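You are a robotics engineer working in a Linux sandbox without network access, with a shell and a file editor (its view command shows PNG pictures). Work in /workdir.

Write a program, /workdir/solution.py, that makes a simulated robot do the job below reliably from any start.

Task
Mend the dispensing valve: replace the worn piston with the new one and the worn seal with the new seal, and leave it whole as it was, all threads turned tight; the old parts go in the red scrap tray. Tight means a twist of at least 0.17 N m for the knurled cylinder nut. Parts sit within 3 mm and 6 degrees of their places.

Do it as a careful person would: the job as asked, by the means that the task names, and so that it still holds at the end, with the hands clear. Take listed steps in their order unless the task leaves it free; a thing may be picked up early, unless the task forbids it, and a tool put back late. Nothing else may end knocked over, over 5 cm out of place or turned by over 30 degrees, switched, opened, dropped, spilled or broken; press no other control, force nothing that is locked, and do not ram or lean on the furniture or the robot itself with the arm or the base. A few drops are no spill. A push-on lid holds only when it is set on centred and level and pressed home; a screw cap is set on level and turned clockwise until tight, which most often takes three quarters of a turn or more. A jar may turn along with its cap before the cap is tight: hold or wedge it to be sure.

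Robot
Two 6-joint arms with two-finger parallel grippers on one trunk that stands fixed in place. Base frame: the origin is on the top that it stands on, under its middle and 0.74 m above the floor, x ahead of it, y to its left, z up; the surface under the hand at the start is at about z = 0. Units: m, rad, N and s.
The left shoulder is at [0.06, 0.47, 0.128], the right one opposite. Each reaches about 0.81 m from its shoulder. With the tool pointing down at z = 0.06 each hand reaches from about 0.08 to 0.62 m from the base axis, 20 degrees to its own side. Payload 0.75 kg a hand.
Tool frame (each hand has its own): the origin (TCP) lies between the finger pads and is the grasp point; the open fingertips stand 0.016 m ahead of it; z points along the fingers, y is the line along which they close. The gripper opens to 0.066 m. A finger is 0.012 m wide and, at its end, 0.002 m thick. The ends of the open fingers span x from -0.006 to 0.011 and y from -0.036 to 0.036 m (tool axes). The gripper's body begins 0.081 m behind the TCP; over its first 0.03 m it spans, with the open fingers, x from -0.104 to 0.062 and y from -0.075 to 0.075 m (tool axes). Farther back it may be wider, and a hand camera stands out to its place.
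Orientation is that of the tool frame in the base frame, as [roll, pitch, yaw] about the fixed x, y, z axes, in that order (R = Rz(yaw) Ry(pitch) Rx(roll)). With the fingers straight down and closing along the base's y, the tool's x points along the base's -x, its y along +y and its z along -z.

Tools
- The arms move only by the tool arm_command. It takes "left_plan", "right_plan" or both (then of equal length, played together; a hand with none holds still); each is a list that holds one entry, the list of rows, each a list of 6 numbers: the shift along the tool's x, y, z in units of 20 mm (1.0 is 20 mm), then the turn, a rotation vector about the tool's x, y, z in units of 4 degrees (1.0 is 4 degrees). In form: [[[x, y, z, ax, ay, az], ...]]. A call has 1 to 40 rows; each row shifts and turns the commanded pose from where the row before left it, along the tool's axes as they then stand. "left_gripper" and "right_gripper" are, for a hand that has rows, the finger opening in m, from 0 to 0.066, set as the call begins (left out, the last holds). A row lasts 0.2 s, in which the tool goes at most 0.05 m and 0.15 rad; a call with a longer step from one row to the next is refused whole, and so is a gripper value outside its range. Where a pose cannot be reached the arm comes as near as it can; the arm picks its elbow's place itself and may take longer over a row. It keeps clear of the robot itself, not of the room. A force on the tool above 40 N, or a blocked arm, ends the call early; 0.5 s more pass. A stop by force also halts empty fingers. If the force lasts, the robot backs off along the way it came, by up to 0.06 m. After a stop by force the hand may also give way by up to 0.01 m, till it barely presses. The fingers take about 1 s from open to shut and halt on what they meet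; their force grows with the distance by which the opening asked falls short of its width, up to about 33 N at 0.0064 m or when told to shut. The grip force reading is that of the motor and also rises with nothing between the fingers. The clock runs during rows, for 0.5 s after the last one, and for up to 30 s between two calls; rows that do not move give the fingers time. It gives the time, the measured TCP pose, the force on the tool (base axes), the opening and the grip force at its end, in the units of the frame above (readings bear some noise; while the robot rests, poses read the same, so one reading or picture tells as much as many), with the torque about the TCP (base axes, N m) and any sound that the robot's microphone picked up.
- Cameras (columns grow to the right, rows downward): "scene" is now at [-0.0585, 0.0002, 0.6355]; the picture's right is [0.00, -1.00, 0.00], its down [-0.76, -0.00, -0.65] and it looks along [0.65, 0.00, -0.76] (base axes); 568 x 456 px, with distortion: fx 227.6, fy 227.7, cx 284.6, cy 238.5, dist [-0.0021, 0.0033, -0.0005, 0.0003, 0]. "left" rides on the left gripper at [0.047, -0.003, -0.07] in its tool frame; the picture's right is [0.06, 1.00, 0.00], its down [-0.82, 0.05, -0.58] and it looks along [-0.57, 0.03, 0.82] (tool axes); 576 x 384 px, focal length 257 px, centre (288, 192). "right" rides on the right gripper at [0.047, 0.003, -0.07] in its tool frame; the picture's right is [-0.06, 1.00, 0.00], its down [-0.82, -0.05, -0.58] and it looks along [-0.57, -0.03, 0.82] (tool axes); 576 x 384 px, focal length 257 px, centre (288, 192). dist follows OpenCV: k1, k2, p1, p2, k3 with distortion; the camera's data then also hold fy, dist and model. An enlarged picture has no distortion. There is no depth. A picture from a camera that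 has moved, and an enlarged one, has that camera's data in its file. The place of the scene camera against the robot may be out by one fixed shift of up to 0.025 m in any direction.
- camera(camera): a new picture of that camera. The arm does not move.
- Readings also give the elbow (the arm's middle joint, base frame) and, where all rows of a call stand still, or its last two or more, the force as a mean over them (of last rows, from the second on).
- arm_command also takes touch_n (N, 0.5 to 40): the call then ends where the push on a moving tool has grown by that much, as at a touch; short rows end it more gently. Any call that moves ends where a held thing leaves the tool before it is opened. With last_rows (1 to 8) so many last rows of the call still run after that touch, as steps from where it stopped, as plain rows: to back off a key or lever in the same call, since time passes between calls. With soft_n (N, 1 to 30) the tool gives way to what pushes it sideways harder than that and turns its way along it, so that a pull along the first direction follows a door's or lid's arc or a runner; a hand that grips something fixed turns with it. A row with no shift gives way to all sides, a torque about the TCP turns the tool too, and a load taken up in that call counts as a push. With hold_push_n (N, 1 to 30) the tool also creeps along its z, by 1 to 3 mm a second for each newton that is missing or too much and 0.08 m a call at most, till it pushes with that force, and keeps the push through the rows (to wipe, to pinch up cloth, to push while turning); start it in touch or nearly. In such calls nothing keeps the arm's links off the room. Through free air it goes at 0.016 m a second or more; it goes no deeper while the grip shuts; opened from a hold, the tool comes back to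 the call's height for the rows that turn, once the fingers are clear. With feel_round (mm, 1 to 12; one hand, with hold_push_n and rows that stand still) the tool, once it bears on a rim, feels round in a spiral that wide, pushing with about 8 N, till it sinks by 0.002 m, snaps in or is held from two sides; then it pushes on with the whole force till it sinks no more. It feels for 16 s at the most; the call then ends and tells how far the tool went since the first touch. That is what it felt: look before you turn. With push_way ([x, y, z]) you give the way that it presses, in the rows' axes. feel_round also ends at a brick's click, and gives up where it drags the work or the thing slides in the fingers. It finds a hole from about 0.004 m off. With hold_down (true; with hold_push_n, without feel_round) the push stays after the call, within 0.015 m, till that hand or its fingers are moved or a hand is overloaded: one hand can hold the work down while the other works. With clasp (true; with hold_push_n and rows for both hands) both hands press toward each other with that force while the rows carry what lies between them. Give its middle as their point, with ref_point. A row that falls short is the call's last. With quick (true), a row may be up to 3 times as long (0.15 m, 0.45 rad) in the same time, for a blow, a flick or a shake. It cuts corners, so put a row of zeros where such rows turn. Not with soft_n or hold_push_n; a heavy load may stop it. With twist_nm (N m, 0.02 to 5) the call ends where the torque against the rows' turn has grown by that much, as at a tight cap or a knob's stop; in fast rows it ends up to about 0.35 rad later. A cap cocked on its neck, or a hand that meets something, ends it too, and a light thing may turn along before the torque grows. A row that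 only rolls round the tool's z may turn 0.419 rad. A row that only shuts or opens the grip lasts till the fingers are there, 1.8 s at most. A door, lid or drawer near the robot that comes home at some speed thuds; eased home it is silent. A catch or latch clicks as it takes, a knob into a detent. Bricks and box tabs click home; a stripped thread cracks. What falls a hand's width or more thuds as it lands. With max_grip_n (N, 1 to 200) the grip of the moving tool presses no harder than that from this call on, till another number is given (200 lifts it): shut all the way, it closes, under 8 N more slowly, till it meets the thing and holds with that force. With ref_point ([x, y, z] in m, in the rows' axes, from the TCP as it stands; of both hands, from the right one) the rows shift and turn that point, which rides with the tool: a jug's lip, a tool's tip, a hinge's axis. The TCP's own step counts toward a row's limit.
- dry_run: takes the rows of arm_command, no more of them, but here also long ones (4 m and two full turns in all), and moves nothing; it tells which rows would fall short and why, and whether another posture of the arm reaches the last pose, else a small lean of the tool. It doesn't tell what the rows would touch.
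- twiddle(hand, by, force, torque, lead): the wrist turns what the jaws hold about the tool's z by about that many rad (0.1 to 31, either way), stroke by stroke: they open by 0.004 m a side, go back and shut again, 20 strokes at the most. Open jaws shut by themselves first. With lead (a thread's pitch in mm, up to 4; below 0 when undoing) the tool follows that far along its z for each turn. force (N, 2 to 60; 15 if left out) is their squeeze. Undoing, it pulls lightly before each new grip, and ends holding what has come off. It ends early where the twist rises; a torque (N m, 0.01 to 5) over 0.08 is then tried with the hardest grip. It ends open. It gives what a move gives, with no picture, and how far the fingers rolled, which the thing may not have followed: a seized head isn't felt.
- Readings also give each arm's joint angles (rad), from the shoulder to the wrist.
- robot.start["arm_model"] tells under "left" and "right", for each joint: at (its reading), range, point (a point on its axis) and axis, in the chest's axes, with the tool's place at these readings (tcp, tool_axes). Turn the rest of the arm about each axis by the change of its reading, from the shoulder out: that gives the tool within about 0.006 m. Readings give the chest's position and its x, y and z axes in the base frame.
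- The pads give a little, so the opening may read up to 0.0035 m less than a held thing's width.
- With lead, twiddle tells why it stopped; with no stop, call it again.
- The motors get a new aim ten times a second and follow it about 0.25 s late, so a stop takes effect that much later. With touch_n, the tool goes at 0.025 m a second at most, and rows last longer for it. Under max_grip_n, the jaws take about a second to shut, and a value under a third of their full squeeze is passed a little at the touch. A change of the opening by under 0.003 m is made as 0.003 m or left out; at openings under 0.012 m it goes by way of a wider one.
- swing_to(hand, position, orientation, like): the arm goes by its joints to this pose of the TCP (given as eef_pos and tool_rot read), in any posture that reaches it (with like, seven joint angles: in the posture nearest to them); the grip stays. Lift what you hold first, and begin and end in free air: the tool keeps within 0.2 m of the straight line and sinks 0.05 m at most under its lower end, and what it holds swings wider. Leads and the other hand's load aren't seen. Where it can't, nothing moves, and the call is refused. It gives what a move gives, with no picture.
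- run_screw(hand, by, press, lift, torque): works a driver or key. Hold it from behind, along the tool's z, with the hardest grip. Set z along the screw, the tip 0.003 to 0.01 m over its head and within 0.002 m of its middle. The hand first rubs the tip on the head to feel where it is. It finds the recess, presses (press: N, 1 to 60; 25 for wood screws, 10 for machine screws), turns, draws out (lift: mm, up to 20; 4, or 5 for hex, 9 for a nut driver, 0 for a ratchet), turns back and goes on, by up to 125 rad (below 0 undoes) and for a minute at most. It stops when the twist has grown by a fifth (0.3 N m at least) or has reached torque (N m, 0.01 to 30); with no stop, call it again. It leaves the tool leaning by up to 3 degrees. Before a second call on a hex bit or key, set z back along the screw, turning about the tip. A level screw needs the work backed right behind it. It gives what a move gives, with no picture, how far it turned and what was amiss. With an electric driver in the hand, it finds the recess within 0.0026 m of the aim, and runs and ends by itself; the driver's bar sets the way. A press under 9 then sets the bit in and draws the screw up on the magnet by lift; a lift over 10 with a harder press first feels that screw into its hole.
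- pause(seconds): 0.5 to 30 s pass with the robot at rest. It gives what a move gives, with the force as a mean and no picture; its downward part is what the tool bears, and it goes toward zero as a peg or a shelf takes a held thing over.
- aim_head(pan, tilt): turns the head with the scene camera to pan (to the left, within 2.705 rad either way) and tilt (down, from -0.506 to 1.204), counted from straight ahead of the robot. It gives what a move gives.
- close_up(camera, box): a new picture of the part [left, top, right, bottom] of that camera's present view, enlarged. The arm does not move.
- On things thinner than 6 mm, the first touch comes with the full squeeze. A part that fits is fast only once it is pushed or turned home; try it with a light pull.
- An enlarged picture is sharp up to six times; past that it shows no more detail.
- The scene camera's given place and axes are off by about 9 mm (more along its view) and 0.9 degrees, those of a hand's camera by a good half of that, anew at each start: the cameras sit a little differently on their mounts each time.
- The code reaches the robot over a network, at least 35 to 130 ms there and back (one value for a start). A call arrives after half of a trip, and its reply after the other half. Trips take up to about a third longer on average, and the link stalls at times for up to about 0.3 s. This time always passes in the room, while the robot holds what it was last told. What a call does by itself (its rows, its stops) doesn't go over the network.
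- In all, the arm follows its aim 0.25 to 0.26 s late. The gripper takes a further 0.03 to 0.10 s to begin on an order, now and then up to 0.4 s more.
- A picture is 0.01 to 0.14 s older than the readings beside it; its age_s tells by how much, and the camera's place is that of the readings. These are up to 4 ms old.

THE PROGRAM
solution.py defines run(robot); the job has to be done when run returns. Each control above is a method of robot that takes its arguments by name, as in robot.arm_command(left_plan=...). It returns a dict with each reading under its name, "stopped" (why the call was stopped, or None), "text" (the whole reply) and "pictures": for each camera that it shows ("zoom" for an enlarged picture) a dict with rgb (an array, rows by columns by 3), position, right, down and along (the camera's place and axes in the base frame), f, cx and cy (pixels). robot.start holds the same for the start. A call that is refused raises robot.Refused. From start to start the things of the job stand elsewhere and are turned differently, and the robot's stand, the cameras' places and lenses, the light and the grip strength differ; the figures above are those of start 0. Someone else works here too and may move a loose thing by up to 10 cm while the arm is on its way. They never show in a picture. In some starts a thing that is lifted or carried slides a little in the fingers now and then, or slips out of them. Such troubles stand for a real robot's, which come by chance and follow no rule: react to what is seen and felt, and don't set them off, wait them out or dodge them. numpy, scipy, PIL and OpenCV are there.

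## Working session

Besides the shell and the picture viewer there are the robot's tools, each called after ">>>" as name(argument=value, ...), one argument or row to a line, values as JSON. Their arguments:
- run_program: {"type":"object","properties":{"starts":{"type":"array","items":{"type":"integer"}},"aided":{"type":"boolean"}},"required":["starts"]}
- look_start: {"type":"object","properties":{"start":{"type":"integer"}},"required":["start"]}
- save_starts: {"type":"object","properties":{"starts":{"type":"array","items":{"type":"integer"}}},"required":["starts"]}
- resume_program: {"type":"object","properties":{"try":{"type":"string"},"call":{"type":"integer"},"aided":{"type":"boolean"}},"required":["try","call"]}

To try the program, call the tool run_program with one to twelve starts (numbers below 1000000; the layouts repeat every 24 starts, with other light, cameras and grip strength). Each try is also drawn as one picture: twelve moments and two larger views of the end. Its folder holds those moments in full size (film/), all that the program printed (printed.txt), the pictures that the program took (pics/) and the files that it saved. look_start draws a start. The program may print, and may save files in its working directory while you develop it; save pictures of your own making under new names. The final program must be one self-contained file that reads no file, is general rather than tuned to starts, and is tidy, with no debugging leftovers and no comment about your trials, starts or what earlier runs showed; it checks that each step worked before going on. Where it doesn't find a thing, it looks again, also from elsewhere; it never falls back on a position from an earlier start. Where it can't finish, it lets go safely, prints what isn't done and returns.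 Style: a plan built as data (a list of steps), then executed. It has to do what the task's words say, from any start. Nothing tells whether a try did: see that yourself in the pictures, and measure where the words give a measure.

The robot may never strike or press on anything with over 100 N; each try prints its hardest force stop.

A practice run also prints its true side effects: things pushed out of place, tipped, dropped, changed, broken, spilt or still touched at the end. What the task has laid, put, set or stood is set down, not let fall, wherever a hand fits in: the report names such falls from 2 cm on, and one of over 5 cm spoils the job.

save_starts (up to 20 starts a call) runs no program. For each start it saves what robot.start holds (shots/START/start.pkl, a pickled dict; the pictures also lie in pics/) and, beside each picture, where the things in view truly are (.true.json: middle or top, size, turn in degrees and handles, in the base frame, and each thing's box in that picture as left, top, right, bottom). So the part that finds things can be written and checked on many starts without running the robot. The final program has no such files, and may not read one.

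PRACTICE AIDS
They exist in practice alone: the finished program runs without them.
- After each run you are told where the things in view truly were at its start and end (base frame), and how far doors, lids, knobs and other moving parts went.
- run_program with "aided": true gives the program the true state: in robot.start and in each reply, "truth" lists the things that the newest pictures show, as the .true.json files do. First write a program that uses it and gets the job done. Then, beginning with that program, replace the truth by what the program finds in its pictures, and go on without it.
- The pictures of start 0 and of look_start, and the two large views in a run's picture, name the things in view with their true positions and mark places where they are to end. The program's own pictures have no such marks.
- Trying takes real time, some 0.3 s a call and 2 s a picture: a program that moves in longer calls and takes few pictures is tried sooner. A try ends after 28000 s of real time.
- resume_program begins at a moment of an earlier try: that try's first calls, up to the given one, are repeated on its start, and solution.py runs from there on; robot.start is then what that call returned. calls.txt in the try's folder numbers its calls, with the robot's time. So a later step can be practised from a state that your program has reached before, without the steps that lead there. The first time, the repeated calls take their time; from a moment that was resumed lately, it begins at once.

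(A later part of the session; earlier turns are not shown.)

View /workdir/pics/a.png

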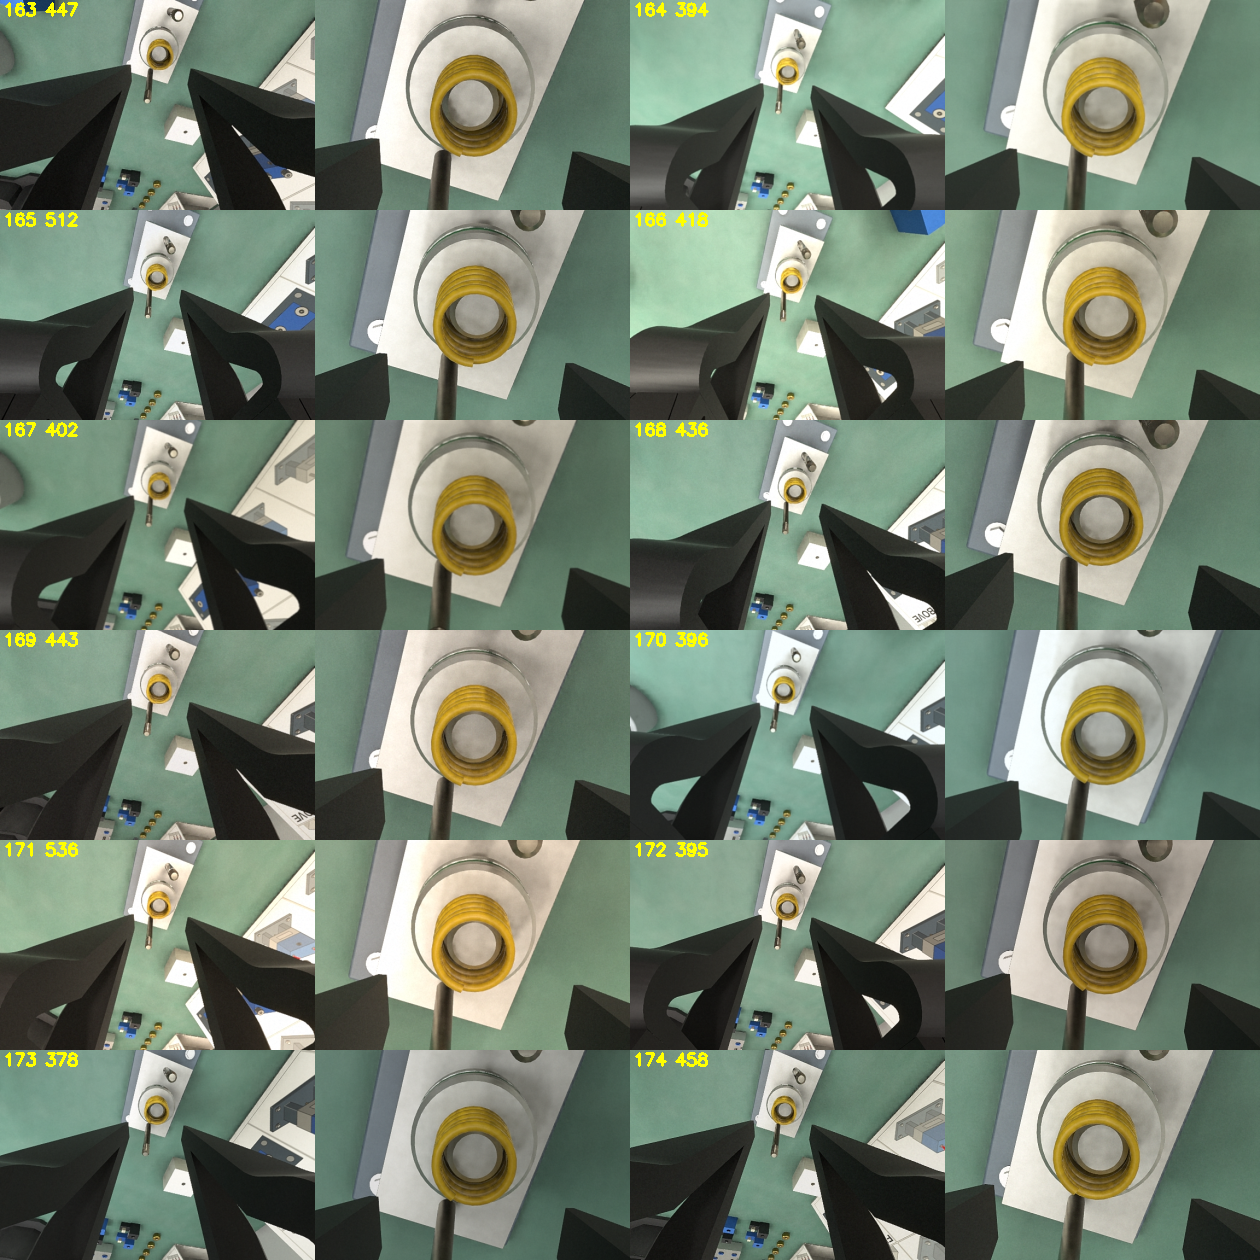

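View /workdir/pics/b.png

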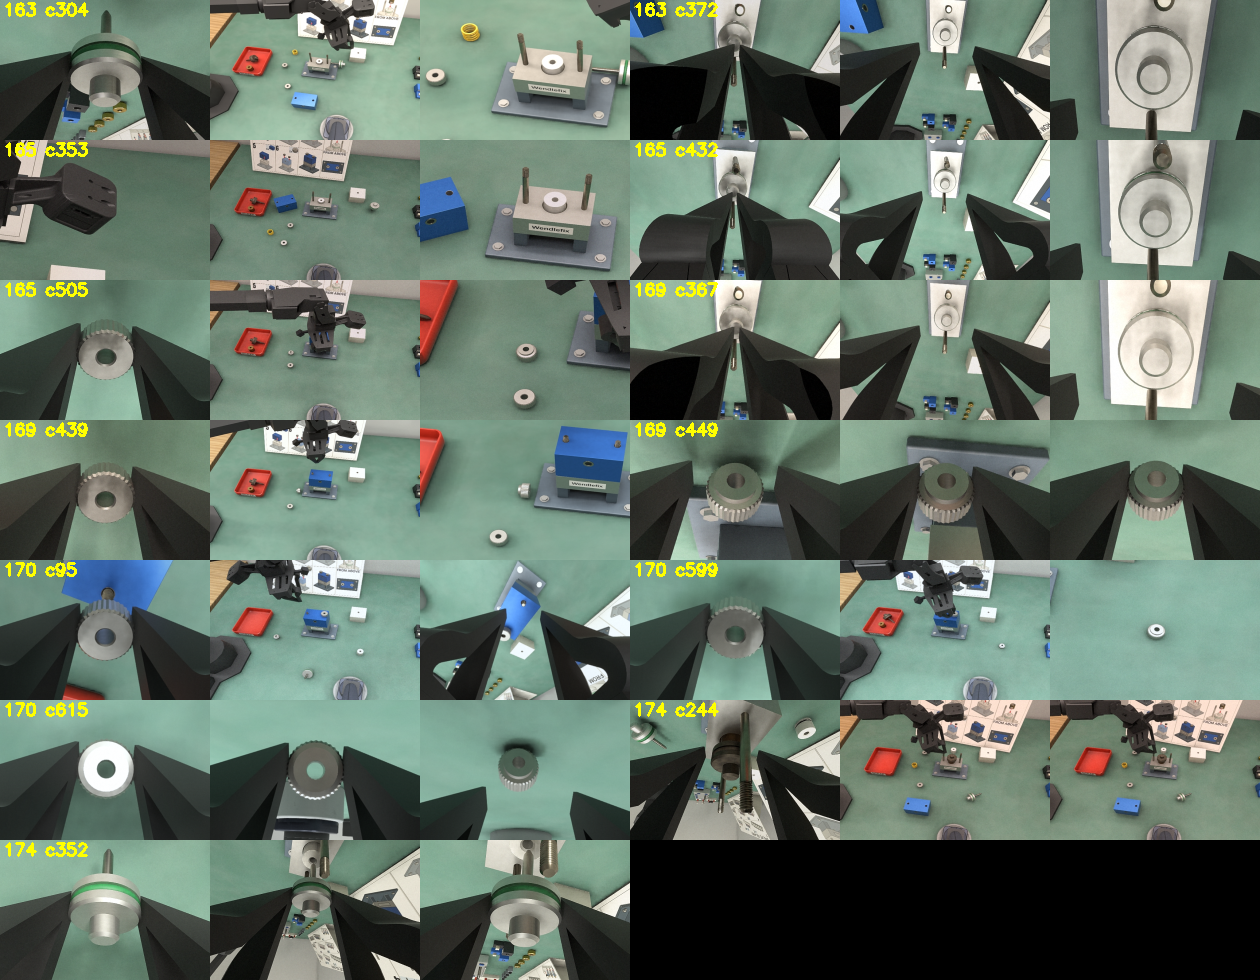

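```bash
cd /workdir; cmp solution.py runs/056_start174/solution.py && echo "same file as tried"; grep -nE "#dev|log\(|keep\(|open\(|pickle|truth|imwrite|STATE|TODO" solution.py | grep -v "np.log("; grep -nE "^(import|from) " solution.py; sed -n 1,14p solution.py; wc -l solution.py
```

```text
same file as tried
6:from contextlib import suppress
7:from functools import cached_property, lru_cache
9:import cv2
10:import numpy as np
11:from scipy.spatial import ConvexHull, cKDTree
12:from scipy.spatial.transform import Rotation
"""Mends the dispensing valve: a new seal and a new piston go in, and the worn ones into the scrap tray.

The job is the list PLAN at the end. Things are found by fitting their known shapes to the edges in the pictures, and
all poses are kept in the valve's frame, against which each hand keeps correcting where it truly is.
"""
from contextlib import suppress
from functools import cached_property, lru_cache

import cv2
import numpy as np
from scipy.spatial import ConvexHull, cKDTree
from scipy.spatial.transform import Rotation

MM = 0.001
2044 solution.py
```

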